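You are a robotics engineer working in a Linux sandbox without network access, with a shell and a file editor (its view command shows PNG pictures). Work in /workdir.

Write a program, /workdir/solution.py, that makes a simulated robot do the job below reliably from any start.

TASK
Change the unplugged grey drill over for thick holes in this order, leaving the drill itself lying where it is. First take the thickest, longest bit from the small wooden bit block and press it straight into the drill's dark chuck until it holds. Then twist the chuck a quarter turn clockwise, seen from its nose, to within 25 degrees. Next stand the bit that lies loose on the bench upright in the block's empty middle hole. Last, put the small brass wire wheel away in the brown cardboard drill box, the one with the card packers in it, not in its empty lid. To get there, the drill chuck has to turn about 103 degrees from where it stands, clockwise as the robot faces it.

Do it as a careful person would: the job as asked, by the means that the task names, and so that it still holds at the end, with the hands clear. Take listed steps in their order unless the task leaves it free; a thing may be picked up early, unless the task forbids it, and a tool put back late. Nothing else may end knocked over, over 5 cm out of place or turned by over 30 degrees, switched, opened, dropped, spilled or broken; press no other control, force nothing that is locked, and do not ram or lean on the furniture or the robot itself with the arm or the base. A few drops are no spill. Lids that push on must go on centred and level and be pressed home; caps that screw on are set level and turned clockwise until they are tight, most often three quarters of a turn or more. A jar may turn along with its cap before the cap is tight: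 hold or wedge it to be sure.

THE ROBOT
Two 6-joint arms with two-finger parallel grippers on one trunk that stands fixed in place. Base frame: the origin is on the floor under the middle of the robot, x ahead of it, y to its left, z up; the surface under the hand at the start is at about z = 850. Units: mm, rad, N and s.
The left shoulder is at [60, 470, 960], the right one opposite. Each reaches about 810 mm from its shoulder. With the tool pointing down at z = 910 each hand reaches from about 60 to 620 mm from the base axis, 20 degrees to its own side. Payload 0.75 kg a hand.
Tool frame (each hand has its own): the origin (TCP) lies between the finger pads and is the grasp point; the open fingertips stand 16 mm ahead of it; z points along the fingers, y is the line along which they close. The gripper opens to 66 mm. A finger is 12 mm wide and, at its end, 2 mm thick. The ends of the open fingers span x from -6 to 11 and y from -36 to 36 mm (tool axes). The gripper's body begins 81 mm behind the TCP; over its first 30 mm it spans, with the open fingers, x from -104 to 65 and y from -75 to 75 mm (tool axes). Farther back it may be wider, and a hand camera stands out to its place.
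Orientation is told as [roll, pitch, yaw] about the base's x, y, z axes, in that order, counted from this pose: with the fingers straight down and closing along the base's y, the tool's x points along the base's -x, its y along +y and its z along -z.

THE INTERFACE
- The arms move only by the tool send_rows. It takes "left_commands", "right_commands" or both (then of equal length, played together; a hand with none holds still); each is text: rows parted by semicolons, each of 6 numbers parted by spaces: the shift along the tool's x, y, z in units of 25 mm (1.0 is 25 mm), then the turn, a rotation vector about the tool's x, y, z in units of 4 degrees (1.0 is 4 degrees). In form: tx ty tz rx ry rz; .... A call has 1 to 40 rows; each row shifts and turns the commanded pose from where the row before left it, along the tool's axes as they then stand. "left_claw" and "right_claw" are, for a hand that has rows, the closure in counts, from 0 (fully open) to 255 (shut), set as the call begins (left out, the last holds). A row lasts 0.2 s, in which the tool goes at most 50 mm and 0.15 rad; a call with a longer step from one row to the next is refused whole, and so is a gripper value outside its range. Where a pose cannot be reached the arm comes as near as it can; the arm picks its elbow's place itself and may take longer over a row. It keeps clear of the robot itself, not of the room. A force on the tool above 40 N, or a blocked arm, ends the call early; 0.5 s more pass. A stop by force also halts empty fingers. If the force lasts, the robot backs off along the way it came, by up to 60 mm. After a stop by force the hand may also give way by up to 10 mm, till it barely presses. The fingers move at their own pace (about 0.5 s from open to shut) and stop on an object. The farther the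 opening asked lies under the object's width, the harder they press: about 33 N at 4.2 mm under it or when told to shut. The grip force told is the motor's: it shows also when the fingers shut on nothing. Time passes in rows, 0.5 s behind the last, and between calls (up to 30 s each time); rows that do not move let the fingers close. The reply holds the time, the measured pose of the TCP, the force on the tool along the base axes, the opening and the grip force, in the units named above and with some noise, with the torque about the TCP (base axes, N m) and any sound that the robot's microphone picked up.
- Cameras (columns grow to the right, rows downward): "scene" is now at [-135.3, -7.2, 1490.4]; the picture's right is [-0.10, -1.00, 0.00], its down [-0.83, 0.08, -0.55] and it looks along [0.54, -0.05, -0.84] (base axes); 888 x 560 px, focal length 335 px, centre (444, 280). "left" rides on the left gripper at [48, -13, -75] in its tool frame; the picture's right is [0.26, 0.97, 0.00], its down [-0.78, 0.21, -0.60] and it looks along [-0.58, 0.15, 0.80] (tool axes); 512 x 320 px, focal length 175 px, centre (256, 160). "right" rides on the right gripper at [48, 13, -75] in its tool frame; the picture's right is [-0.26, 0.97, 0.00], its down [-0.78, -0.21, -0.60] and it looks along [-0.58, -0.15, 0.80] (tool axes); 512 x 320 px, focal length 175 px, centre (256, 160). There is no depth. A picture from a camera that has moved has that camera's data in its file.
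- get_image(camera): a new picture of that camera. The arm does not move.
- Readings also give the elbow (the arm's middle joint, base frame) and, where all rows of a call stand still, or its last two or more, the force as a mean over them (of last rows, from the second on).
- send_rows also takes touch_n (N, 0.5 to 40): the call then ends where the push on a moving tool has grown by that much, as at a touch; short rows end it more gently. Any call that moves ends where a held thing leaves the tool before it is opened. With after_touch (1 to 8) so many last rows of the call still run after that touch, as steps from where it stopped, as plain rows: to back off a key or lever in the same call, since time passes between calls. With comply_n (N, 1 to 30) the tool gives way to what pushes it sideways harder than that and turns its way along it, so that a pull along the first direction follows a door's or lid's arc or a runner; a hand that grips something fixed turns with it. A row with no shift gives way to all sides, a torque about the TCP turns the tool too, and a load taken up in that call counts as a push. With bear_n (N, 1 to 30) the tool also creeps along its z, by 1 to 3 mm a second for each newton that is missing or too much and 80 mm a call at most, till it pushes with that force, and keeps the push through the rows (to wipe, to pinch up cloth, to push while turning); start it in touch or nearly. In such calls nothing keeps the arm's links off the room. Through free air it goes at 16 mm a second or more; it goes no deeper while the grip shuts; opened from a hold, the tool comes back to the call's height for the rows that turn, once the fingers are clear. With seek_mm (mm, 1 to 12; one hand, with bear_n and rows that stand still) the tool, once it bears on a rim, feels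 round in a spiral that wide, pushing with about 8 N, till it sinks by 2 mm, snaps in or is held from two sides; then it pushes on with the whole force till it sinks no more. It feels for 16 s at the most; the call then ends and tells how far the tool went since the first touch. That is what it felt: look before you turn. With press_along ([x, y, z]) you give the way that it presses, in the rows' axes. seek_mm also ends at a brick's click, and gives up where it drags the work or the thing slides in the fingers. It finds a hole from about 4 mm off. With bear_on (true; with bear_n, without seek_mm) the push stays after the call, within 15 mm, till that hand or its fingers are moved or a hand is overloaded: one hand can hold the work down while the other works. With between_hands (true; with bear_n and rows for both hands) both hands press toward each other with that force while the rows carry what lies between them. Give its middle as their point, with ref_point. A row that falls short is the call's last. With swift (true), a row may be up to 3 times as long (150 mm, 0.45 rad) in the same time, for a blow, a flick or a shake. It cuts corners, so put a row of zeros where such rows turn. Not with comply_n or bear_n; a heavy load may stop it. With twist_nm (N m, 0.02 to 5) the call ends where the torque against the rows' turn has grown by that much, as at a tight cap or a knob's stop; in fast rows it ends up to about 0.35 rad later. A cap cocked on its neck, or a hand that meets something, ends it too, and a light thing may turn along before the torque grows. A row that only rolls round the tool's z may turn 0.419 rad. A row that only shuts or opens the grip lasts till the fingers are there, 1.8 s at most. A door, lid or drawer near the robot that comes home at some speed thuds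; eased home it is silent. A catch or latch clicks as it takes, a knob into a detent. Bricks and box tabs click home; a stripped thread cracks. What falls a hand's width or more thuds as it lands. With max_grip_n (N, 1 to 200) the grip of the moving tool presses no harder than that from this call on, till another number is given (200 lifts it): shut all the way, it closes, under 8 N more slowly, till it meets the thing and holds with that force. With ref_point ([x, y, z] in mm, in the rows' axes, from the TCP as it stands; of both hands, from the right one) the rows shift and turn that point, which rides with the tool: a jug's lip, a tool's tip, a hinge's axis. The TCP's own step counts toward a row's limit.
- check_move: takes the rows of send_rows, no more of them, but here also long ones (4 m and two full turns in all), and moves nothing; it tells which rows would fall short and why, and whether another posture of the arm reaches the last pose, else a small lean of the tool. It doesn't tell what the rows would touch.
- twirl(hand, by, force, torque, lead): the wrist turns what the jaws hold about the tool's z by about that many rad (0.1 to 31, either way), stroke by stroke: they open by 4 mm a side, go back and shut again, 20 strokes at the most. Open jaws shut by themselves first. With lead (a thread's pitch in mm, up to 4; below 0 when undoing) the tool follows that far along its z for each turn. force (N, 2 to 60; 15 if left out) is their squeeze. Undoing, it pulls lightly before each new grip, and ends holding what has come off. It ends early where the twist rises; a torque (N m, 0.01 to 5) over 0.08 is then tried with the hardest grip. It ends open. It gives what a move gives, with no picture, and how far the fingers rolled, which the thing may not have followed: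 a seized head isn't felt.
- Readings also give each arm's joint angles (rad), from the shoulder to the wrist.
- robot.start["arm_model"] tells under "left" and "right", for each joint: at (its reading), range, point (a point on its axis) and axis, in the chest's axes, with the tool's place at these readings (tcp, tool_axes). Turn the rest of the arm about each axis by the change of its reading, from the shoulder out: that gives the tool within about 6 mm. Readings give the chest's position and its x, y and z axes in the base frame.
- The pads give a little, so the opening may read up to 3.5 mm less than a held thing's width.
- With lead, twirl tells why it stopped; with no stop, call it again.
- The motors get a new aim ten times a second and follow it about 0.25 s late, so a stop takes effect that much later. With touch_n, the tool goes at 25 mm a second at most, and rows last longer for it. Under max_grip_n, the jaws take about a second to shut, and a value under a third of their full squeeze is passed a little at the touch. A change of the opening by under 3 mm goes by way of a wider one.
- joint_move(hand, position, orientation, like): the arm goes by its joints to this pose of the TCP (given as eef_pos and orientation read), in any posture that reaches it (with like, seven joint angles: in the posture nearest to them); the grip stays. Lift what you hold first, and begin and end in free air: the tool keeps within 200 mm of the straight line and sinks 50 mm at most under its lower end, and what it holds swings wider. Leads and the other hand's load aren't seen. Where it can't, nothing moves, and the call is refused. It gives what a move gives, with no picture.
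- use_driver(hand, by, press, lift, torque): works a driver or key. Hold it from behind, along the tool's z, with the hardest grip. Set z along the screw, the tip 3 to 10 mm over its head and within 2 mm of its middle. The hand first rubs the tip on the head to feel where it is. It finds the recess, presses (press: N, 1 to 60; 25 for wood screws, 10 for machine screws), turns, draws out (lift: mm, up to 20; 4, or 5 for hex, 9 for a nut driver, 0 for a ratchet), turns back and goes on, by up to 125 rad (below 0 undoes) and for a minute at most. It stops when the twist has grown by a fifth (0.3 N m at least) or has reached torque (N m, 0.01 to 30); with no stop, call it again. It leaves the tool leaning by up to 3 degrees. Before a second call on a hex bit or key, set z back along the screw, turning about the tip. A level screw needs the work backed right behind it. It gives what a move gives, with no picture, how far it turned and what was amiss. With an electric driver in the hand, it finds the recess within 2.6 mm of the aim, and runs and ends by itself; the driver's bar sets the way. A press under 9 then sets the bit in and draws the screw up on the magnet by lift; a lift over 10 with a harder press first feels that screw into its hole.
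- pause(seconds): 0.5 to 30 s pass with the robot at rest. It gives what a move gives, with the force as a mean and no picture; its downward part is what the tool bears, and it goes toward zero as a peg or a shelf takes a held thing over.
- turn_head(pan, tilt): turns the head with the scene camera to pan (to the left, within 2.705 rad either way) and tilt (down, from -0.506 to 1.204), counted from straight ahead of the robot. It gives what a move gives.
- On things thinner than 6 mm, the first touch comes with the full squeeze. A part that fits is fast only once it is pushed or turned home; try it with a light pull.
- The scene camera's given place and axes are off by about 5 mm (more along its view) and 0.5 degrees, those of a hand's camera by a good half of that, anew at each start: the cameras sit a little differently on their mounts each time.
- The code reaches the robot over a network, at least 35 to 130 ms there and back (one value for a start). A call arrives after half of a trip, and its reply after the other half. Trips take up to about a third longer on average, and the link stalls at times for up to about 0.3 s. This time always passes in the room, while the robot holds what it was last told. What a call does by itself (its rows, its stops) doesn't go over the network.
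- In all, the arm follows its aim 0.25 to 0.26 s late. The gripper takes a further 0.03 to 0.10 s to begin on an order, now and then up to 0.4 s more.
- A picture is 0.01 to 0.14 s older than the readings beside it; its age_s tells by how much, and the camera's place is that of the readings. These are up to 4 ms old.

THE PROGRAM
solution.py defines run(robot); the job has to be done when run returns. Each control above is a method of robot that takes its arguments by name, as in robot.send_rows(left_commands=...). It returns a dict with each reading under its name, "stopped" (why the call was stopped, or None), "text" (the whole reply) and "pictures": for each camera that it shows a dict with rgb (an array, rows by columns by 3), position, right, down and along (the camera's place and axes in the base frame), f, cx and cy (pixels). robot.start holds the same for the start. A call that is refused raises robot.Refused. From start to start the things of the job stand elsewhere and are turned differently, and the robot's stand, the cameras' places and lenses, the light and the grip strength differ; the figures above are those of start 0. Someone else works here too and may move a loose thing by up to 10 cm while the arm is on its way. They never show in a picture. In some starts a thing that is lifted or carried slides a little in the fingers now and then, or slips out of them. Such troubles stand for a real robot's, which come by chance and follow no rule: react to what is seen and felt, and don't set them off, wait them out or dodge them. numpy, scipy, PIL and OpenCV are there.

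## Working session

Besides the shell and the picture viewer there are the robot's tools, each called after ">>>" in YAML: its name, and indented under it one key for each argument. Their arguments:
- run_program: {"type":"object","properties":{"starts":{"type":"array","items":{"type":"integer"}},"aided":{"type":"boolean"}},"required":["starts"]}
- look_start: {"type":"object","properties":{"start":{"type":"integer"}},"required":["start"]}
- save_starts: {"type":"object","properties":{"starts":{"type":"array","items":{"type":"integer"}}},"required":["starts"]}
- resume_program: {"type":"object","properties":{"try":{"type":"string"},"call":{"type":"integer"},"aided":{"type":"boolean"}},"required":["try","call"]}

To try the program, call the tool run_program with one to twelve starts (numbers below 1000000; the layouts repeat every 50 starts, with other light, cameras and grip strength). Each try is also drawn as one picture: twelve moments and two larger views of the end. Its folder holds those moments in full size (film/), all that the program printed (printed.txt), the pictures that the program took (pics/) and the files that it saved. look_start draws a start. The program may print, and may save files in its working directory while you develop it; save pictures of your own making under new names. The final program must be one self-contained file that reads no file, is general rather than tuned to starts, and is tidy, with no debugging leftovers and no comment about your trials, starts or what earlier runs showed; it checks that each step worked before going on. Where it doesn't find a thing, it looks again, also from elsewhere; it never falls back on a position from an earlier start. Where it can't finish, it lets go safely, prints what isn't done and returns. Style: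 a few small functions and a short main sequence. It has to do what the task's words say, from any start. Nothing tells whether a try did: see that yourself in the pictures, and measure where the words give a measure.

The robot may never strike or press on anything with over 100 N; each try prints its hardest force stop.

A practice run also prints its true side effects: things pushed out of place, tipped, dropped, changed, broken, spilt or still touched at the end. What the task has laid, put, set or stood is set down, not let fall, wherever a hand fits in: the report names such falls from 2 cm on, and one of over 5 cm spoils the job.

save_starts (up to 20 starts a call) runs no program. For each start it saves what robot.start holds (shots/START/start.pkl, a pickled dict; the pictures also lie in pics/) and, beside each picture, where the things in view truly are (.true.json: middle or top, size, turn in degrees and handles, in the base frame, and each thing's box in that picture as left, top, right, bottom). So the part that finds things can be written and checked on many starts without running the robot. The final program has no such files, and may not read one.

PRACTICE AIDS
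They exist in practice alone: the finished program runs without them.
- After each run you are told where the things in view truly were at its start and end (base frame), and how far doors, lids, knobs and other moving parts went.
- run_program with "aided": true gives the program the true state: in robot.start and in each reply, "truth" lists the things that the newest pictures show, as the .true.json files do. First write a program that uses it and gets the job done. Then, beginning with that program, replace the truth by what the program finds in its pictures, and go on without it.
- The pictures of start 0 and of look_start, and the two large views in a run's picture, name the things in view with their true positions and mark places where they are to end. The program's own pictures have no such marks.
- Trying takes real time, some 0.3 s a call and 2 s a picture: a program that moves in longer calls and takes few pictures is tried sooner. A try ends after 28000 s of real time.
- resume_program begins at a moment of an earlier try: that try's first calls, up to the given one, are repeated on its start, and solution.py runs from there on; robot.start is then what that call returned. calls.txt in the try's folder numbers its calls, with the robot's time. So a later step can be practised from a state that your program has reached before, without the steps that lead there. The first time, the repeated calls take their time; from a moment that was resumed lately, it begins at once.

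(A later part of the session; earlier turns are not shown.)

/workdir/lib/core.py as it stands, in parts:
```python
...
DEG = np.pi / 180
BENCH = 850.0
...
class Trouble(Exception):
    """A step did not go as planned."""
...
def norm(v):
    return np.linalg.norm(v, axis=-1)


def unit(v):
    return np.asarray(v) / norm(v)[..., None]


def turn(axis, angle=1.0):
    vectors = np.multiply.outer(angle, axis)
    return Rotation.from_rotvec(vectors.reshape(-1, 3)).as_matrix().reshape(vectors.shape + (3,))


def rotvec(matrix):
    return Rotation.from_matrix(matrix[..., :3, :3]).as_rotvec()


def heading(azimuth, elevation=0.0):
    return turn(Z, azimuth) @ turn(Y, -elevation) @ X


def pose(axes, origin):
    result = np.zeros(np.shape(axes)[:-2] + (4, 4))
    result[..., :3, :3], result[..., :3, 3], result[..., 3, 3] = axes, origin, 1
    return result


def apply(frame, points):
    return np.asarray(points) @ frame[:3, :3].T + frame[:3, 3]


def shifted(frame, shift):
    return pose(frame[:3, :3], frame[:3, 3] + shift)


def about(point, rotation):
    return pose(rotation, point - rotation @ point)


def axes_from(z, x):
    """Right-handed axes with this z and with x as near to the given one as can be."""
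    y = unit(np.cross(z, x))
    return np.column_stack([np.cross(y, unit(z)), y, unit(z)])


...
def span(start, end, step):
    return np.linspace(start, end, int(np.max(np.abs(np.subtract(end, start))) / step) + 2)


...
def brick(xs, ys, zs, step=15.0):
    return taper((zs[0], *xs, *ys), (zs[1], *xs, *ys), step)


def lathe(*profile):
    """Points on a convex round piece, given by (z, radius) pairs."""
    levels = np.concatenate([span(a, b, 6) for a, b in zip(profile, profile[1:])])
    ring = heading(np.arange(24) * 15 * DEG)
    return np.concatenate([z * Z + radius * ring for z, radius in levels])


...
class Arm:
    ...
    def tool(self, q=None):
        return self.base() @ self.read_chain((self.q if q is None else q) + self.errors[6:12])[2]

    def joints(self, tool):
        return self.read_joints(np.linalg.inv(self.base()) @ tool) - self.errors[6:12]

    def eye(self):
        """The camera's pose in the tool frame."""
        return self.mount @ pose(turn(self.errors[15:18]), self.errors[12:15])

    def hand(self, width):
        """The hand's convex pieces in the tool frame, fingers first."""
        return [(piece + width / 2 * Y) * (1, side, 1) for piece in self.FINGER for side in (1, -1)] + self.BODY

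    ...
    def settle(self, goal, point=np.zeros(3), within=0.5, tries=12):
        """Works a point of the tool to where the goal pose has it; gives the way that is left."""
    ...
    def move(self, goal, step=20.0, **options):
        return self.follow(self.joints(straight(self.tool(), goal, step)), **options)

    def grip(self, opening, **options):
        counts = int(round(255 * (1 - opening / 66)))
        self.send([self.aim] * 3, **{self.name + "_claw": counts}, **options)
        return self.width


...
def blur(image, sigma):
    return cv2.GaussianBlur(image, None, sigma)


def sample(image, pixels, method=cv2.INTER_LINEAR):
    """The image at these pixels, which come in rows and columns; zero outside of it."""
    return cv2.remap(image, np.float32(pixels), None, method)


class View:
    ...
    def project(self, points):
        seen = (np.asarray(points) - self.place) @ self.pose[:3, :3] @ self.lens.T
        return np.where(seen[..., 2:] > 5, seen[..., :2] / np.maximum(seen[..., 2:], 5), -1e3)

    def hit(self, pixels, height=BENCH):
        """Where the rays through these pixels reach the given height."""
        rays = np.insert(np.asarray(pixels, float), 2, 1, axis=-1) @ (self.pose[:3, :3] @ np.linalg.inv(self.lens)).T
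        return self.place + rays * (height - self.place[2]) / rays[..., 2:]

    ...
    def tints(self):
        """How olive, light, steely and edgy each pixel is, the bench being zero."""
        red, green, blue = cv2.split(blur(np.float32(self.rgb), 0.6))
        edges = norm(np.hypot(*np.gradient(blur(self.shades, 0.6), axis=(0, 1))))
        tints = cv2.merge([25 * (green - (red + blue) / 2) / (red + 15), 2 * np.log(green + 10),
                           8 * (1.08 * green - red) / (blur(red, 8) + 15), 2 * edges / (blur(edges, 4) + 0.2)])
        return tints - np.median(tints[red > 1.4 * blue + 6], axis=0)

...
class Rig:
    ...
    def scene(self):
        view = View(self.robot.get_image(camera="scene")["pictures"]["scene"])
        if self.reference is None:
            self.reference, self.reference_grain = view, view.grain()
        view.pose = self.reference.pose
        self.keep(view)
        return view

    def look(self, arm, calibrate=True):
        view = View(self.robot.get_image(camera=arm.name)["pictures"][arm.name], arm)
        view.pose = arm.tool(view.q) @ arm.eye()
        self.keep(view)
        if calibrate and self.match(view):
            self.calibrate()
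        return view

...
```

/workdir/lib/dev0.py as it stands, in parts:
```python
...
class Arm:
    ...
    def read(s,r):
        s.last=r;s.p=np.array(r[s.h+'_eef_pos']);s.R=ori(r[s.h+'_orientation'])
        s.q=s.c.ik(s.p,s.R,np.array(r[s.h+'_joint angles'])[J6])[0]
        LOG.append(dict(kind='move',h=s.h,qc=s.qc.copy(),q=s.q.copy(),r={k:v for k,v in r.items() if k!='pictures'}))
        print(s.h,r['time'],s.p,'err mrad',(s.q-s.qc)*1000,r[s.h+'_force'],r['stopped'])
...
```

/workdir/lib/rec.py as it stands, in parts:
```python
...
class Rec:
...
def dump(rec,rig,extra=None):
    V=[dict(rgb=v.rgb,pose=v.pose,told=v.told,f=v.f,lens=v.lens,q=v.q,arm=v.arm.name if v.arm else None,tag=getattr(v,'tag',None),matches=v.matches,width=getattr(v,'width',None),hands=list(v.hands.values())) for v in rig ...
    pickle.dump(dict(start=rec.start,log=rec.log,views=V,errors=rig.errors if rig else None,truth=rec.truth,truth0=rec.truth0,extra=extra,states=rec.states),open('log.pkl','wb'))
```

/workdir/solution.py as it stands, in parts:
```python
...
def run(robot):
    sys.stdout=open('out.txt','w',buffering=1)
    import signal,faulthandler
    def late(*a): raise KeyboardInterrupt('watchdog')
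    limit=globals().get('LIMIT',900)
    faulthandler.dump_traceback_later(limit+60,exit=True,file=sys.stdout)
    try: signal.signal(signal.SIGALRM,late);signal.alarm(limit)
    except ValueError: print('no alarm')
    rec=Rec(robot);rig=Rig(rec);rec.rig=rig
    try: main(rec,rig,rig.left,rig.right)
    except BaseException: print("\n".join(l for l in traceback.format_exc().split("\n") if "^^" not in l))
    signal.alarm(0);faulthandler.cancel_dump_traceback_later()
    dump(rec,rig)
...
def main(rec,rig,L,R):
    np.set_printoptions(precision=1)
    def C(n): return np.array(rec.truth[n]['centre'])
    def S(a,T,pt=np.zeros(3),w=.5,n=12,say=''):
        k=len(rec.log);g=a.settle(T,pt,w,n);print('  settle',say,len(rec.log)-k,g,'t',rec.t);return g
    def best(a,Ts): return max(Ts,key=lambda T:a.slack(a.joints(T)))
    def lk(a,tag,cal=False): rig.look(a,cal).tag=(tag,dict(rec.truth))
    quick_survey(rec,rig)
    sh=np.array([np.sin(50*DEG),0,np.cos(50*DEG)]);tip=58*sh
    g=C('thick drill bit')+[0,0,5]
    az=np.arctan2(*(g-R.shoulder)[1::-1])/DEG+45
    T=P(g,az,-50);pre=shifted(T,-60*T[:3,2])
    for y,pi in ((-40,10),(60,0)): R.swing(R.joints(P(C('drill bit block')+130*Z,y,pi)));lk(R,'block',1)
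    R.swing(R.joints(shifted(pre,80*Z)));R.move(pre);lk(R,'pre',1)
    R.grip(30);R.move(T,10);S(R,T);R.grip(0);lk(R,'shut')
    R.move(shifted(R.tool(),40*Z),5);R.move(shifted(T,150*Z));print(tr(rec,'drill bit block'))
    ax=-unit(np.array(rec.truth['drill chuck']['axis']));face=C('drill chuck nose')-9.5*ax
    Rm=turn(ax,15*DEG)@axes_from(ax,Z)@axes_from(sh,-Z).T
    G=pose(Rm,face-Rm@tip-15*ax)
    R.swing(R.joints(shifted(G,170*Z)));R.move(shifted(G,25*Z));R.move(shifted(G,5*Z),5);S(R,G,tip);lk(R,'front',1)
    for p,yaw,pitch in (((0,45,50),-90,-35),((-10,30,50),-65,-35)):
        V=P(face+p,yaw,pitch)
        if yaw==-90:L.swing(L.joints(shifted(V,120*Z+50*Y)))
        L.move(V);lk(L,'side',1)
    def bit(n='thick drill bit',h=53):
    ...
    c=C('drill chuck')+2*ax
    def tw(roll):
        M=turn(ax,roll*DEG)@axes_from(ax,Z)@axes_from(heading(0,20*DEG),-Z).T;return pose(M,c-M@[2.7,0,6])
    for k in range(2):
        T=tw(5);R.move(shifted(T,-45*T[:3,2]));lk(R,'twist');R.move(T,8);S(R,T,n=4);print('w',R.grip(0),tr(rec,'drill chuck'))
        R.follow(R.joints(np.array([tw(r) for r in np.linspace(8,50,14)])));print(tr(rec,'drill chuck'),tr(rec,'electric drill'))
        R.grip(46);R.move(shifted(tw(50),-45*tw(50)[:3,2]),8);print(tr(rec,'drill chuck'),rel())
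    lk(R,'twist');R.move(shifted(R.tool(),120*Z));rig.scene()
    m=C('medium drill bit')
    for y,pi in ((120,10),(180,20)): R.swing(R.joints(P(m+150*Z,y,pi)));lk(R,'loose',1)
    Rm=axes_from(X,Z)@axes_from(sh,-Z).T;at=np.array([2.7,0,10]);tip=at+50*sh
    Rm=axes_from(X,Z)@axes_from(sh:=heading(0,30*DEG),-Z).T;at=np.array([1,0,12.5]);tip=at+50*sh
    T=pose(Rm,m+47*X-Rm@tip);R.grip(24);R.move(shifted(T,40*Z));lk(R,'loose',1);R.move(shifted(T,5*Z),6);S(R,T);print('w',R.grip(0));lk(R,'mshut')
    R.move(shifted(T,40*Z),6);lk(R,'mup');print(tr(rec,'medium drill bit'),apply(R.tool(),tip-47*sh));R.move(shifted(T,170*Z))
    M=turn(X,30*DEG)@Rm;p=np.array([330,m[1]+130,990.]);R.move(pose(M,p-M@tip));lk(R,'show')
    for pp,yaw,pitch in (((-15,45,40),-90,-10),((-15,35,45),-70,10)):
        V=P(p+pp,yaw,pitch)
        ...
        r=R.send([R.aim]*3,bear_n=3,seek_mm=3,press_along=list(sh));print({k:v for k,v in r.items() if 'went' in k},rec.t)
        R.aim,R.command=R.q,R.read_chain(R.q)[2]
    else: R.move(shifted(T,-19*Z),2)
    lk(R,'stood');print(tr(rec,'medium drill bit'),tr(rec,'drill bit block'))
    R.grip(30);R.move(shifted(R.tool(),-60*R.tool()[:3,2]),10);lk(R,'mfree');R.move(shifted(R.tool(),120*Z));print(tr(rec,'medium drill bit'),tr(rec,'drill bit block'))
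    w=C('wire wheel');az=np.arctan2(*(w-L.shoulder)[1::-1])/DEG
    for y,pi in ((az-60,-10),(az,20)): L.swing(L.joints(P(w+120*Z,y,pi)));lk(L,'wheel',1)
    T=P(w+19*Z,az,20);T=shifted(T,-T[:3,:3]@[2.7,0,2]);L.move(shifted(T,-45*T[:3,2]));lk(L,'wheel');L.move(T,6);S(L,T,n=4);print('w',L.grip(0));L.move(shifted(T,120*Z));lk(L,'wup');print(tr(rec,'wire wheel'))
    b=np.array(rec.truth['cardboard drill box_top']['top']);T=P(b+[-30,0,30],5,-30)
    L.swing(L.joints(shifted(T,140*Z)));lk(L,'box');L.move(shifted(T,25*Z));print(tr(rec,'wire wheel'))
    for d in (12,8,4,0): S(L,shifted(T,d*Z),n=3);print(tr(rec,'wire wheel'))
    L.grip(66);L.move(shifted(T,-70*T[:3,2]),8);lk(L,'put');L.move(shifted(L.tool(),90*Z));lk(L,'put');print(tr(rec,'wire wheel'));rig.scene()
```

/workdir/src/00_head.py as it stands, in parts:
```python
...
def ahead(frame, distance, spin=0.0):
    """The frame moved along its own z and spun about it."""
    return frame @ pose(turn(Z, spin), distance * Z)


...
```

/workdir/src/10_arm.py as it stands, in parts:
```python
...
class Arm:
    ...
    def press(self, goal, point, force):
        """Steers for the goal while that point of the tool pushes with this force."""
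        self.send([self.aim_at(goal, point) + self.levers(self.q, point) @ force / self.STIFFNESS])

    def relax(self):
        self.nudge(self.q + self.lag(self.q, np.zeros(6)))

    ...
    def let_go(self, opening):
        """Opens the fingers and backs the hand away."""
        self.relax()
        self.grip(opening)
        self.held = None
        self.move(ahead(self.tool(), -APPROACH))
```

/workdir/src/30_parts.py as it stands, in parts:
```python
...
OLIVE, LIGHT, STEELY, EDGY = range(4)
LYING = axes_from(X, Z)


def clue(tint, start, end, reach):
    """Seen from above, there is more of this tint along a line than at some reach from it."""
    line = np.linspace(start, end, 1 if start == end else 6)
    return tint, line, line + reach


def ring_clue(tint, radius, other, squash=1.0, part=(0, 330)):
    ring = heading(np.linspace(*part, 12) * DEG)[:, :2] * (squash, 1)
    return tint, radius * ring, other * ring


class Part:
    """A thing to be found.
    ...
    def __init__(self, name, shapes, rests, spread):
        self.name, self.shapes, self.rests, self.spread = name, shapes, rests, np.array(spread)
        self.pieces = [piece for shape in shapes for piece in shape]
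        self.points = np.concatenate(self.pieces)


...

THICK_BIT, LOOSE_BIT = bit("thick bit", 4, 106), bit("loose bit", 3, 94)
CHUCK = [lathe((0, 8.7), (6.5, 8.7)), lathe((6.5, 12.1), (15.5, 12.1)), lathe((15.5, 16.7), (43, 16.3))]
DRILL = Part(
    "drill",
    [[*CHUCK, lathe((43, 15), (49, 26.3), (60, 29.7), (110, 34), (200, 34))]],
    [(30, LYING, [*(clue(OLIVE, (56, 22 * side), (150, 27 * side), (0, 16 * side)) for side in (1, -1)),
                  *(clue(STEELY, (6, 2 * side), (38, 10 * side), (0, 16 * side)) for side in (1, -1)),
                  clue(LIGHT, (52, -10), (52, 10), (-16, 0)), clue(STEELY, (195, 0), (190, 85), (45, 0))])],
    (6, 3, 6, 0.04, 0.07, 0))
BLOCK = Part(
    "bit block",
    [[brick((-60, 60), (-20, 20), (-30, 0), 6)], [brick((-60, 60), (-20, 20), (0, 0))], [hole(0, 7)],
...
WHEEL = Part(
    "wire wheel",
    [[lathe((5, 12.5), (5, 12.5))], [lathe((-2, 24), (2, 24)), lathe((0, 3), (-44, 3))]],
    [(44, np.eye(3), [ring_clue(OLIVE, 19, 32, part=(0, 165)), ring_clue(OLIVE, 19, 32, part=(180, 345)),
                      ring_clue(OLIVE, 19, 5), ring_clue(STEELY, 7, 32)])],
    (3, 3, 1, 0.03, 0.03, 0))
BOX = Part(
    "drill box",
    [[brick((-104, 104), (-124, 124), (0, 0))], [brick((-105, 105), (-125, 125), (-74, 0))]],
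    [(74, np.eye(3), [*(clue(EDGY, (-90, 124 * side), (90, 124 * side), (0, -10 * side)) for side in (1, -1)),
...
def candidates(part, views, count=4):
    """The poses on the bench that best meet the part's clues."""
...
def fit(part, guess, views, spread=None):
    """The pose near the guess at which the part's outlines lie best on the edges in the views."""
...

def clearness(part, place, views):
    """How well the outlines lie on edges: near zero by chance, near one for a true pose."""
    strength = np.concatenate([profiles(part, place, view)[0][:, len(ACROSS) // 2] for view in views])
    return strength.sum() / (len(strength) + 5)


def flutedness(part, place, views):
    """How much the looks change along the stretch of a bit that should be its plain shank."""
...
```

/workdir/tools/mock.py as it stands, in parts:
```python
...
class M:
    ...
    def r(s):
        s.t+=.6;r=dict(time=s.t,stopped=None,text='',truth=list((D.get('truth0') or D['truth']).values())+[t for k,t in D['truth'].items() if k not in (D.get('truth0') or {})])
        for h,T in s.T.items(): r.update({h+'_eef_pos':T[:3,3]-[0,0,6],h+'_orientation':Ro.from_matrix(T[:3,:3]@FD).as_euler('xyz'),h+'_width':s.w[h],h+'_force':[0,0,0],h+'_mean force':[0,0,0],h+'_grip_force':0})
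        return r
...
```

```bash
cd /workdir && python3 - <<'E'
s=open('src/30_parts.py').read()
s=s.replace("LYING = axes_from(X, Z)\n","LYING, LEANING = axes_from(X, Z), turn(Y, 62 * DEG)\n")
s=s.replace("1 if start == end else 6","6")
s=s.replace('''        self.pieces = [piece for shape in shapes for piece in shape]
        self.points = np.concatenate(self.pieces)
''','''        self.points = np.concatenate([piece for shape in shapes for piece in shape])
        self.middle = (self.points.min(axis=0) + self.points.max(axis=0)) / 2
''')
s=s.replace('''ring_clue(OLIVE, 19, 5), ring_clue(STEELY, 7, 32)])],
    (3, 3, 1, 0.03, 0.03, 0))''','''ring_clue(OLIVE, 19, 5), ring_clue(STEELY, 7, 32)]),
     (23, LEANING, [*(clue(OLIVE, (-4, 16 * side), (4, 20 * side), (0, 15 * side)) for side in (1, -1)),
                    *(clue(STEELY, (-22, 0), (-38, 0), (0, 12 * side)) for side in (1, -1)),
                    ring_clue(OLIVE, 19, 60, squash=0.47)])],
    (3, 3, 2, 0.06, 0.06, 0))''')
s=s.replace('''BOX = Part(
    "drill box",
    [[brick((-104, 104), (-124, 124), (0, 0))], [brick((-105, 105), (-125, 125), (-74, 0))]],''','''WALLS = np.array([point for point in brick((-104, 104), (-124, 124), (-74, 0), 8)
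                  if abs(point[0]) == 104 or abs(point[1]) == 124])
BOX = Part(
    "drill box",
    [[WALLS[WALLS[:, 2] == 0]], [WALLS]],''')
s=s.replace("BLOCK = Part(",'''NOSE = Part("chuck", [CHUCK, [lathe((0, 8.7), (0, 8.7))]], [], (1, 1, 1, 0.005, 0.005, 0))
BLOCK = Part(''')
open('src/30_parts.py','w').write(s)
E
cat > src/40_room.py <<'E'

# -------------------------------------------------------------------- room

class Room(Rig):
    """What is known of the things on the bench, and how the hands get about among them."""

    PARK = (250, 450, 0, 0, 0)
    SURVEY = [(330, 400, 0, 20, 0), (460, 380, -60, 0, 20), (480, 230, -170, 20, 0), (390, 80, -150, 15, 0),
              (290, 200, -110, -15, -15), (280, 50, -30, -10, 0), (330, 250, 30, 0, -20)]
    SIGHT = axes_from(Z - 0.15 * X, X)  # where a hand's camera sees past its fingers
    CLEAR = 0.2  # the clearness from which a thing counts as seen

    def __init__(self, robot):
        super().__init__(robot)
        self.places = {}
        self.cord = np.zeros((0, 3))
        self.front = 0

    def other(self, arm):
        return self.left if arm is self.right else self.right

    def high_pose(self, arm, x, y, yaw, pitch, roll):
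        """A pose well above the bench, mirrored for the right arm."""
        side = 1 if arm is self.left else -1
        axes = Rotation.from_euler("xyz", [side * roll, pitch, side * yaw], degrees=True).as_matrix()
        return pose(axes @ Arm.FINGERS_DOWN, (x, side * y, BENCH + 225))

    def obstacles(self, arm, but=None):
        other = self.other(arm)
        things = [apply(place, part.points) for part, place in self.places.items() if part is not but]
        load = [apply(other.tool(), piece) for piece in other.load()]
        return cKDTree(np.concatenate([self.cord, *things, *load, *other.pieces(other.q, other.width)]))

    def clearances(self, pieces, tools, obstacles):
        """How far each piece of a hand is from the obstacles and the bench, at each of these poses."""
        result = []
        for piece in pieces:
            points = piece @ tools[:, :3, :3].transpose(0, 2, 1) + tools[:, None, :3, 3]
            bench = np.maximum(points[..., 2] - BENCH, self.front - points[..., 0])
            result.append(np.minimum(obstacles.query(points, distance_upper_bound=50)[0], bench).min(axis=1))
        return np.array(result)

    def choose(self, options, opening=None, but=None):
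        """Of options (cost, arm, poses, ...) the one that is cheapest, with reach and clearance counted in."""
        obstacles = {arm: self.obstacles(arm, but) for arm in (self.left, self.right)}
        ranked = []
        for cost, arm, tools, *rest in options:
            q = arm.joints(np.array(tools))
            slack = arm.slack(q).min()
            if slack > 0.02 and np.abs(np.diff(q, axis=0)).max(initial=0) < 1:
                strain = 3 * max(1 - slack / 0.3, 0) ** 2 + 0.1 * norm(q[0] - arm.q)
                ranked.append((cost + strain, arm, np.array(tools), *rest))
        least, best = 150, None
        for cost, arm, tools, *rest in sorted(ranked, key=lambda option: option[0]):
            if cost < least:
                pieces = arm.hand(opening or arm.width) + arm.load()
                cost += 10 * np.exp(-self.clearances(pieces, tools, obstacles[arm]).min(axis=1) / 6).sum()
            if cost < least:
                least, best = cost, (arm, tools, *rest)
        if best is None:
            raise Trouble("no pose is both within reach and clear")
        return best

    def travel(self, arm, goal):
        """Goes to the goal by the joints, the shoulder raised on the way as far as is needed."""
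        obstacles, pieces, end = self.obstacles(arm), arm.hand(arm.width) + arm.load(), arm.joints(goal)
        least, best, up = np.inf, None, -np.eye(6)[1]
        for first, last in sorted(product((0, 0.12, 0.25, 0.45), repeat=2), key=sum):
            path, cost = arm.path([arm.q + first * up, end + last * up, end]), first + last
            if cost < least:
                cost += 5 * np.exp(-self.clearances(pieces, arm.tool(path), obstacles).min(axis=0)[:-1] / 10).sum()
            if cost < least:
                least, best = cost, path
        arm.follow(best)

    def park(self, arm):
        self.travel(arm, self.high_pose(arm, *self.PARK))

    def survey(self):
        """Looks over the whole bench with all three cameras."""
        for arm in self.left, self.right:
            self.park(arm)
            arm.relax()
        self.robot.turn_head(pan=0, tilt=0.9)
        views = [self.scene()]
        for arm in self.left, self.right:
            for stop in self.SURVEY:
                arm.follow(arm.path([arm.joints(self.high_pose(arm, *stop))]))
                views.append(self.look(arm))
            self.park(arm)
        grain = np.concatenate([view.hit(view.matches[0]) for view in self.views if view.matches])
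        self.front = np.percentile(grain[:, 0], 0.3) - 20
        return views

    def map_cord(self):
        """Finds the cells of space that look like cord from every side."""
        grid = np.float32(np.mgrid[200:800:5, -600:400:5, BENCH + 5:BENCH + 200:5].transpose(1, 2, 3, 0))
        thin = empty = 0
        for view in self.views:
            likeness = cv2.dilate(np.minimum(blur(view.tints[..., OLIVE], 0.7), view.tints[..., STEELY] + 0.3), None)
            narrow = likeness - cv2.morphologyEx(likeness, cv2.MORPH_OPEN, np.ones((17, 17)))
            pixels = view.project(grid.reshape(len(grid), -1, 3))
            empty = empty + sample(view.free * np.clip(2.5 * (1 - likeness), 0, 1), pixels)
            thin = thin + sample(view.free * (narrow > 0.7), pixels)
        cord = ((thin > 2.5) & (empty < 0.95)).reshape(grid.shape[:3])
        strands = ndimage.label(ndimage.binary_dilation(cord), np.ones((3, 3, 3)))[0]
        self.cord = grid[cord & (np.bincount(strands[cord], minlength=strands.max() + 1) > 60)[strands]]

    def inspect(self, arm, point, distance, count=2, taken=(), elevations=(50, 65, 80)):
        """Looks at a point from several sides, other than those already taken."""
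        views, taken = [], list(taken)
        for _ in range(count):
            options = []
            for azimuth, elevation, spin in product(range(0, 360, 30), elevations, range(10, 360, 45)):
                side = heading(azimuth * DEG, elevation * DEG)
                axes = axes_from(-side, heading(spin * DEG)) @ self.SIGHT.T
                alike = sum(np.exp(-3 * norm(side - other) ** 2) for other in taken)
                options.append((2 * alike, arm, [pose(axes, point + distance * side - axes @ arm.mount[:3, 3])]))
            self.travel(arm, self.choose(options)[1][0])
            views.append(self.look(arm))
            taken.append(unit(views[-1].place - point))
        return views

    def search(self, part, views):
        """Looks for the part all over the bench in these views, and notes where it most likely is."""
        self.places.pop(part, None)
        others = [apply(place, other.middle) for other, place in self.places.items() if other is not BOX]
        most = 0.4 * self.CLEAR
        for score, guess in candidates(part, views):
            if score > most and all(norm(apply(guess, part.middle) - middle) > 25 for middle in others):
                place = fit(part, guess, views)
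                score *= clearness(part, place, views)
                if score > most:
                    most, self.places[part] = score, place

    def confirm(self, part, views, spread=None):
        """Refines the part's place, and tells whether the views, the last of them too, show it there."""
        place = fit(part, self.places[part], views, spread)
        seen = min(clearness(part, place, views), 1.5 * clearness(part, place, views[-1:])) > self.CLEAR
        if seen:
            self.places[part] = place
        return seen

    def locate(self, part, arm, distance=190, count=2):
        """Finds the part anew from close by: where it was last seen, else anywhere on the bench."""
        for attempt in range(4):
            views = []
            if part in self.places:
                views = self.inspect(arm, apply(self.places[part], part.middle / 2), distance, count)
                if self.confirm(part, views):
                    return views
            self.search(part, self.survey() if attempt == 2 else [*views[-1:], self.overview()])
        raise Trouble(f"the {part.name} is nowhere to be seen")

    def overview(self):
        for arm in self.left, self.right:
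            self.park(arm)
        return self.scene()

E
cat > src/50_job.py <<'E'

# --------------------------------------------------------------------- job

PADS = np.array([2.7, 0, 4])  # the middle of the finger pads
FINGERTIPS = np.array([0.8, 0, 13])
DOWNWARD = pose(turn(X, np.pi), 0)
HOLE_DEPTH, CHUCK_DEPTH = 22, 13
TWIST = 97 * DEG


def bit_hold(point, slant, reach):
    """A bit through this point of the tool, its shank slanted from the fingers toward the camera."""
    shank = turn(Y, slant * DEG) @ Z
    return pose(axes_from(shank, -Z), point + reach * shank)


def take(room, arm, part, views, holds, opening):
    """Picks up a part by the best of these holds, each a cost and the part's pose in the tool frame."""
    options = []
    for cost, hold in holds:
        goal = room.places[part] @ inv(hold)
        options.append((cost, arm, [ahead(goal, -APPROACH), ahead(goal, -20), goal, shifted(goal, 40 * Z)], hold))
    _, way, hold = room.choose(options, opening, but=part)
    arm.grip(opening)
    room.travel(arm, way[0])
    if not room.confirm(part, [*views, room.look(arm)], (0.5, 0.5, 0.5, 0.01, 0.01, 0)):
        raise Trouble(f"the {part.name} is no longer where it was")
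    goal = room.places[part] @ inv(hold)
    arm.move(ahead(goal, -6))
    arm.settle(goal, FINGERTIPS)
    if arm.grip(0) < 2:
        raise Trouble(f"the fingers missed the {part.name}")
    arm.held, arm.hold = part, hold
    del room.places[part]
    arm.move(shifted(arm.tool(), 40 * Z), 5)


def take_lying_bit(room, part):
    views = room.locate(part, room.right, 170)
    ends = room.places[part], ahead(room.places[part], -part.length) @ DOWNWARD
    room.places[part] = min(ends, key=lambda end: flutedness(part, end, views))
    holds = [((slant - 50) / 10, bit_hold(FINGERTIPS, slant, reach)) for slant in (50, 55, 60, 70) for reach in (50, 58)]
    take(room, room.right, part, views, holds, 22)


def take_thick_bit(room):
    """Takes the thick bit from whichever end of the block it stands in, or else from the bench."""
    views = room.locate(BLOCK, room.right, 230, 3)
    stands = []
    for block in room.places[BLOCK], ahead(room.places[BLOCK], 0, np.pi):
        guess = ahead(block @ shifted(DOWNWARD, 42 * X), HOLE_DEPTH)
        place = fit(THICK_BIT, guess, views, (0.3, 0.3, 0.3, 0.02, 0.02, 0))
        stands.append((clearness(THICK_BIT, place, views), block, place))
    score, block, place = max(stands, key=lambda stand: stand[0])
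    if score < room.CLEAR:
        return take_lying_bit(room, THICK_BIT)
    room.places.update({BLOCK: block, THICK_BIT: place})
    room.map_cord()
    holds = [(0, ahead(bit_hold(PADS, 50, 55), 0, spin * DEG)) for spin in range(0, 360, 10)]
    take(room, room.right, THICK_BIT, views, holds, 24)


def gauge(room):
    """Shows the bit in the right hand to the left hand's camera, to measure just how it is held."""
    arm, options = room.right, []
    for x, y, z in product((100, 140), (-120, -60, 0), (90, 130, 170)):
        place = ahead(pose(LYING, (room.front + x, y, BENCH + z)), 0, 40 * DEG)
        options.append((z / 100, arm, [place @ inv(arm.hold)]))
    room.travel(arm, room.choose(options)[1][0])
    own, shank = room.look(arm), ahead(arm.tool() @ arm.hold, -20)
    sight = unit(np.cross(np.cross(shank[:3, 2], own.place - shank[:3, 3]), shank[:3, 2]))
    views = [own, *room.inspect(room.left, shank[:3, 3], 115, 3, 2 * [sight, shank[:3, 2], -shank[:3, 2]], (25, 40, 55))]
    riding = [view.riding(arm) for view in views]
    for spread in (5, 2, 8, 0.04, 0.1, 0), (1, 1, 2, 0.02, 0.02, 0):
        arm.hold = fit(arm.held, arm.hold, riding, spread)
    if clearness(arm.held, arm.hold, riding) < room.CLEAR:
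        raise Trouble(f"the {arm.held.name} is not to be made out in the hand")
    return views


def check_hold(arm, view):
    """Raises if the hand's own camera shows that the bit has slid since it was gauged."""
    view = view.riding(arm)
    now = fit(arm.held, arm.hold, [view], (0.3, 1, 4, 0.02, 0.01, 0))
    if norm(view.project(now[:3, 3]) - view.project(arm.hold[:3, 3])) > 3:
        raise Trouble(f"the {arm.held.name} has slid in the fingers")


def chuck_grip(drill, roll, lean, camera):
    """The fingers across the chuck, rolled clockwise from above, the camera behind (1) or before it (-1)."""
    axes = turn(Z, roll * DEG) @ turn(Y, lean * DEG) @ axes_from(-X, camera * Z)
    return drill @ pose(axes, 28 * Z - axes @ PADS)


def seize_chuck(room, arm, goal):
    arm.grip(50)
    room.travel(arm, ahead(goal, -APPROACH))
    arm.move(ahead(goal, -4))
    arm.settle(goal, PADS)
    if not 28 < arm.grip(0) < 36:
        raise Trouble("the fingers missed the chuck")


def press_home(room, roll):
    """Presses the bit into the chuck, which the left hand backs, till it snaps in; then tries it with a pull."""
    left, right, tip = room.left, room.right, room.right.hold[:3, 3]
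    stay, axis = left.tool(), room.places[DRILL][:3, 2]

    def push(advance, force):
        chuck = shifted(room.places[DRILL], -left.gap(stay, PADS))
        depth = (apply(right.tool(), tip) - chuck[:3, 3]) @ axis
        right.press(ahead(chuck, depth + advance, roll) @ inv(right.hold), tip, force * axis)
        if depth > 4:
            left.press(stay, PADS, -0.5 * force * axis)
        return (apply(right.tool(), tip) - chuck[:3, 3]) @ axis

    left.sounds = right.sounds = ""
    depth = force = 0
    for _ in range(45):
        before, depth = depth, push(2, force)
        if "snap" in left.sounds + right.sounds or force > (28 if depth > 5 else 7):
            break
        force += 2 * (depth < before + 0.7)
    for share in 0.5, 0:
        depth = push(0, share * force)
    pulled = min(push(0, -4), push(0, -4))
    push(0, 0)
    if pulled < CHUCK_DEPTH - 4:
        right.move(shifted(right.tool(), -25 * axis), 3)
        raise Trouble("the thick bit did not go home in the chuck")


def chuck_thick_bit(room):
    """press the thick bit into the chuck"""
    left, right = room.left, room.right
    if right.held is not THICK_BIT:
        take_thick_bit(room)
    gauged = gauge(room)
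    views = room.locate(DRILL, left, 170)

    def before_chuck(distance, roll):
        return ahead(room.places[DRILL], -distance, roll) @ inv(right.hold)

    _, way, roll = room.choose([((roll - 0.5) ** 2, right, [before_chuck(d, roll) for d in (30, 10, -CHUCK_DEPTH)], roll)
                                for roll in np.arange(0, 50, 5) * DEG])
    room.travel(right, shifted(way[0], 20 * Z))
    grips = [(abs(roll + 45) / 20, chuck_grip(room.places[DRILL], roll, lean, -1))
             for roll in range(-60, -10, 5) for lean in (0, 10)]
    seize_chuck(room, left, room.choose([(cost, left, [ahead(grip, -APPROACH), grip]) for cost, grip in grips], 50)[1][1])
    right.move(before_chuck(10, roll))
    right.settle(before_chuck(8, roll), right.hold[:3, 3], 1.5)
    close = [room.look(left), room.look(right)]
    check_hold(right, close[1])
    if not room.confirm(DRILL, views + close, (1, 2, 2, 0.01, 0.01, 0)):
        raise Trouble("the drill is no longer where it was")
    room.places[DRILL] = fit(NOSE, room.places[DRILL], close)
    right.hold = fit(THICK_BIT, right.hold, [view.riding(right) for view in gauged + close], (1, 1, 1, 0.01, 0.01, 0))
    right.settle(before_chuck(1, roll), right.hold[:3, 3], 0.5, 15)
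    press_home(room, roll)
    right.let_go(24)
    left.let_go(50)
    room.park(left)
    look_at_chuck(room)


def look_at_chuck(room):
    """Finds the drill anew, and makes sure that the thick bit sticks in it."""
    views = room.inspect(room.right, apply(room.places[DRILL], -15 * Z), 170)
    if not room.confirm(DRILL, views, (1, 5, 5, 0.04, 0.01, 0)):
        views = room.locate(DRILL, room.right, 230)
    room.places[THICK_BIT] = ahead(room.places[DRILL], CHUCK_DEPTH)
    if not room.confirm(THICK_BIT, views, (0.5, 0.5, 2, 0.015, 0.015, 0)):
        del room.places[THICK_BIT]
        raise Trouble("the thick bit is not in the chuck")
    return views


def twist_chuck(room):
    """twist the chuck a quarter turn"""
    for _ in range(6):
        rest, drill = (TWIST - room.twisted) / DEG, room.places[DRILL]
        if rest < 5:
            return look_at_chuck(room)
        options = []
        for arm, strokes, first, lean, camera in product((room.left, room.right), (1, 2, 3, 4), range(-55, 40, 10), (5, 20), (1, -1)):
            if first + rest / strokes < 60:
                grips = [chuck_grip(drill, roll, lean, camera) for roll in np.linspace(first, first + rest / strokes, 3)]
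                options.append((strokes + abs(2 * first + rest / strokes) / 100, arm,
                                [ahead(grips[0], -APPROACH), *grips, ahead(grips[-1], -APPROACH)], rest / strokes * DEG))
        arm, way, angle = room.choose(options, 50)
        seize_chuck(room, arm, way[1])
        start = arm.tool()
        arc = np.array([about(drill[:3, 3], turn(drill[:3, 2], part)) @ start for part in span(0, angle, 0.05)[1:]])
        try:
            arm.follow(arm.joints(arc))
            arm.settle(arc[-1], PADS, 1.5, 2)
        finally:
            room.twisted += rotvec(arm.tool() @ inv(start)) @ drill[:3, 2]
        arm.let_go(50)
        room.confirm(DRILL, [room.look(arm)], (0.3, 3, 3, 0.02, 0.003, 0))
    raise Trouble("the chuck does not turn")


def sink_into_hole(room, spin, views):
    """Tries the bit's end at the middle hole, and close around it, till it sinks in."""
    arm, tip = room.right, room.right.hold[:3, 3]
    for x, y in (0, 0), (0.9, 0), (-0.9, 0), (0, 0.8), (0, -0.8), (1.8, 0), (-1.8, 0):
        arm.settle(ahead(room.places[BLOCK] @ DOWNWARD, -5, spin) @ inv(arm.hold), tip, 1.5)
        views = [*views[-1:], room.look(arm)]
        check_hold(arm, views[-1])
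        if not room.confirm(BLOCK, views[-1:], (1.5, 1.5, 0.1, 0.001, 0.001, 0.02)):
            raise Trouble("the block is no longer where it was")
        mouth = ahead(room.places[BLOCK] @ DOWNWARD, 0, spin) @ pose(np.eye(3), (x, y, 0)) @ inv(arm.hold)
        arm.settle(shifted(mouth, 2.5 * Z), tip, 0.3, 16)
        arm.settle(shifted(mouth, -4 * Z), tip, 1, 3)
        if arm.gap(mouth, tip)[2] > 2.5:
            return
    raise Trouble("the loose bit does not find the hole")


def stand_loose_bit(room):
    """stand the loose bit in the block's middle hole"""
    arm = room.right
    if arm.held is not LOOSE_BIT:
        take_lying_bit(room, LOOSE_BIT)
    gauge(room)
    room.park(room.left)
    views = room.locate(BLOCK, arm, 230)
    hole = room.places[BLOCK] @ DOWNWARD
    options = []
    for spin in np.arange(0, 360, 10) * DEG:
        way = [ahead(hole, depth, spin) @ inv(arm.hold) for depth in (-40, -10, HOLE_DEPTH - 2)]
        options.append((0, arm, [*way, ahead(way[-1], -APPROACH)], spin))
    _, way, spin = room.choose(options, 20)
    room.travel(arm, way[0])
    arm.move(way[1])
    sink_into_hole(room, spin, views)
    tip = arm.hold[:3, 3]
    seat = shifted(arm.tool(), arm.gap(way[2], tip)[2] * Z)
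    arm.move(seat, 3)
    arm.settle(seat, tip, 2, 3)
    arm.let_go(20)
    room.places[LOOSE_BIT] = ahead(hole, HOLE_DEPTH)
    views = room.locate(BLOCK, arm, 230)
    room.places[LOOSE_BIT] = ahead(room.places[BLOCK] @ DOWNWARD, HOLE_DEPTH)
    if not room.confirm(LOOSE_BIT, views, (0.3, 0.3, 2, 0.03, 0.03, 0)):
        del room.places[LOOSE_BIT]
        raise Trouble("the loose bit does not stand in the block")


def box_wheel(room):
    """put the wire wheel in the drill box"""
    arm = room.left
    if arm.held is not WHEEL:
        holds = [(abs(abs(slant) - 30) / 15, pose(turn(Y, slant * DEG), PADS) @ ahead(DOWNWARD, 0, spin * DEG))
                 for slant in (-60, -45, -30, -15, 15, 30, 45, 60) for spin in range(0, 360, 20)]
        take(room, arm, WHEEL, room.locate(WHEEL, arm), holds, 66)
    room.locate(BOX, arm, 280, 1)
    box = room.places[BOX]
    spot = min((apply(box, (x, 0, -48)) for x in (-30, 30)), key=lambda point: point[0])
    options = []
    for yaw, spin in product(range(0, 360, 15), range(0, 360, 20)):
        goal = pose(turn(Z, yaw * DEG) @ LEANING @ turn(Z, spin * DEG), spot) @ inv(arm.hold)
        if abs(goal[2, 1]) < 0.1:
            options.append((goal[2, 2], arm, [shifted(goal, 100 * Z), shifted(goal, 50 * Z), goal, ahead(goal, -APPROACH)]))
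    way = room.choose(options, 66)[1]
    room.travel(arm, way[0])
    arm.move(shifted(way[2], 8 * Z))
    arm.settle(shifted(way[2], -2 * Z), PADS, 1, 3)
    arm.let_go(66)
    room.places[WHEEL] = way[2] @ arm.hold
    views = room.inspect(arm, spot, 200, elevations=(65, 80))
    if not room.confirm(WHEEL, views, (6, 6, 6, 0.2, 0.1, 0)):
        room.locate(WHEEL, arm)
    if (np.abs(apply(inv(box), room.places[WHEEL][:3, 3])) > (100, 120, 74)).any():
        raise Trouble("the wire wheel is not in the box")

E
cat > src/90_main.py <<'E'

def back_off(room):
    """Frees both hands from whatever they touch; what a hand carries, it keeps."""
    for arm in room.right, room.left:
        try:
            arm.relax()
            if arm.held and arm.width > 2:
                arm.move(shifted(arm.tool(), 40 * Z))
            else:
                arm.let_go(min(arm.width + 20, 66))
        except (Trouble, room.robot.Refused) as trouble:
            print(f"While backing off: {trouble}")


def attempt(step, room, times=5):
    for _ in range(times):
        try:
            step(room)
            return True
        except (Trouble, room.robot.Refused) as trouble:
            print(f"Trying to {step.__doc__}: {trouble}")
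            back_off(room)
    return False


def run(robot):
    room = Room(robot)
    views = room.survey()
    for part in DRILL, BLOCK, LOOSE_BIT, WHEEL, BOX:
        room.search(part, views)
    room.map_cord()
    steps = [chuck_thick_bit, twist_chuck, stand_loose_bit, box_wheel]
    while steps and attempt(steps[0], room):
        steps.pop(0)
    for arm in room.left, room.right:
        room.park(arm)
    print("Not done: " + "; ".join(step.__doc__ for step in steps) if steps else "The job is done.")
E
sed -i 's/^        self.front = 0$/        self.front = self.twisted = 0/' src/40_room.py
cat > exp/trace.py <<'E'


# ======================= dev tracing (not part of the program) =======================
import sys;sys.path.insert(0,'/workdir/lib')
import devtrace
run=devtrace.install(globals())
E
cat > lib/devtrace.py <<'E'
"""Dev only: wraps the program with a watchdog, a trace and a log."""
from rec import *
import signal,faulthandler,functools,os
def install(G):
    S={}
    def say(*a): print('[%4d %5.0f cpu%4.0f v%d]'%(len(S['rec'].log),S['rec'].t,time.process_time(),len(S['rec'].rig.views)),*a)
    G['say']=say
    def wrap(owner,name,after):
        get=owner.get if isinstance(owner,dict) else lambda n:getattr(owner,n,None)
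        f=get(name)
        if f is None:return
        @functools.wraps(f)
        def g(*a,**k):
            n=len(S['rec'].log);r=f(*a,**k)
            try: after(r,n,*a,**k)
            except Exception as e: print('trace error',name,repr(e))
            return r
        owner.__setitem__(name,g) if isinstance(owner,dict) else setattr(owner,name,g)
    Room,Arm=G['Room'],G['Arm'];A=np.array
    init=Room.__init__
    def init2(s,r): init(s,r);S['rec'].rig=s
    Room.__init__=init2
    S['fits']=[]
    def vid(v): return [i for i,w in enumerate(S['rec'].rig.views) if w.rgb is v.rgb][0]
    NAME={'thick bit':('thick drill bit',-53),'loose bit':('medium drill bit',-47),'drill':('drill chuck nose',7),'chuck':('drill chuck nose',7),'bit block':('drill bit block',-15),'wire wheel':('wire wheel',-20),'drill box':('cardboard drill box',-37)}
    def tr(n):
        t=S['rec'].truth.get(n)
        return '' if not t else '%s %s %s %s'%(n.split()[0],A(t['centre'],int),t.get('yaw',t.get('now')),t.get('tilt',''))
    def f_fit(r,n,part,guess,views,spread=None):
        ids=[vid(v) for v in views];riding=views[0] is not S['rec'].rig.views[ids[0]]
        S['fits'].append(dict(part=part.name,guess=guess,ids=ids,poses=[v.pose for v in views],spread=spread,result=r,truth=dict(S['rec'].truth),by=sys._getframe(2).f_code.co_name,call=n))
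        nm,z=NAME.get(part.name,('',0));t=S['rec'].truth.get(nm);p=S['rec'].rig.right.tool()@r if riding else r
        say('fit#%d'%(len(S['fits'])-1),part.name,r[:3,3].round(1),'d',G['apply'](np.linalg.inv(guess),r[:3,3]).round(1),'c %.2f'%G['clearness'](part,r,views),
            A([G['clearness'](part,r,[v]) for v in views[-4:]]),'err',(G['apply'](p,[0,0,z])-t['centre']).round(1) if t else '')
    wrap(G,'fit',f_fit)
    def f_choose(r,n,room,options,opening=None,but=None):
        who=sys._getframe(2).f_code.co_name;arm=r[0]
        c=room.clearances(arm.hand(opening or arm.width)+arm.load(),r[1],room.obstacles(arm,but)).min(1)
        if who!='inspect' or c.min()<20: say('choose',who,arm.name,'clear',np.minimum(c,99).astype(int),'q',arm.joints(r[1][-1]),[x for x in r[2:] if np.ndim(x)==0])
    wrap(Room,'choose',f_choose)
    follow=Arm.follow
    def follow2(arm,path,*a,**k):
        room=S['rec'].rig
        if sys._getframe(1).f_code.co_name=='travel':
            c=room.clearances(arm.hand(arm.width)+arm.load(),arm.tool(path),room.obstacles(arm)).min(0)
            if c.min()<14: say('travel',arm.name,'clear',np.minimum(c,99).astype(int))
        return follow(arm,path,*a,**k)
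    Arm.follow=follow2
    wrap(Arm,'settle',lambda r,n,arm,goal,point=np.zeros(3),*a,**k:say('settle',arm.name,len(S['rec'].log)-n,arm.gap(goal,point).round(1),tr('drill bit block') if arm.held else ''))
    wrap(Arm,'press',lambda r,n,arm,goal,point,force:say('press',arm.name,force.round(0),'at',G['apply'](arm.tool(),point).round(1),'gap',arm.gap(goal,point).round(1),'F',S['rec'].last[arm.name+'_force'],tr('thick drill bit') if arm.name=='right' else tr('drill chuck')))
    wrap(Arm,'grip',lambda r,n,arm,o,*a:o==0 and say('grip',arm.name,r))
    wrap(Arm,'let_go',lambda r,n,arm,*a:say('let go',arm.name,tr('drill chuck'),'twisted %.1f'%np.degrees(S['rec'].rig.twisted)))
    for st in ('chuck_thick_bit','twist_chuck','stand_loose_bit','box_wheel'):
        wrap(G,st,lambda r,n,room,st=st:say('DONE',st,*[tr(x) for x in('thick drill bit','drill chuck','medium drill bit','drill bit block','wire wheel')]))
    real=G['run']
    def run(robot):
        out=sys.stdout;sys.stdout=open('out.txt','w',buffering=1)
        def late(*a): raise KeyboardInterrupt('watchdog')
        limit=G.get('LIMIT',3000)
        faulthandler.dump_traceback_later(limit+90,exit=True,file=sys.stdout)
        try: signal.signal(signal.SIGALRM,late);signal.alarm(limit)
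        except ValueError: print('no alarm')
        rec=S['rec']=Rec(robot);t0=time.time()
        try: G.get('main',real)(rec)
        except BaseException: print("\n".join(l for l in traceback.format_exc().split("\n") if "^^" not in l))
        signal.alarm(0);faulthandler.cancel_dump_traceback_later()
        say('END real %.0f s'%(time.time()-t0))
        dump(rec,rec.rig,dict(fits=S['fits'],cord=rec.rig.cord,places={p.name:v for p,v in rec.rig.places.items()}))
    return run
E
cat > tools/build.sh <<'E'
#!/bin/bash
# build.sh [exp/x.py] : program (+ experiment) + tracing;  build.sh final : program alone
cd /workdir; cat src/[0-9]*.py > lib/core.py
if [ "$1" = final ]; then cp lib/core.py solution.py; else cat lib/core.py $1 exp/trace.py > solution.py; fi; python3 -m py_compile solution.py
E
python3 - <<'E'
s=open('/workdir/tools/mock.py').read()
s=s.replace("h+'_grip_force':0}","h+'_grip_force':0,h+'_joint angles':[0]*7}")
open('/workdir/tools/mock.py','w').write(s)
E
tools/build.sh; wc -l solution.py
```

```text
1173 solution.py
```

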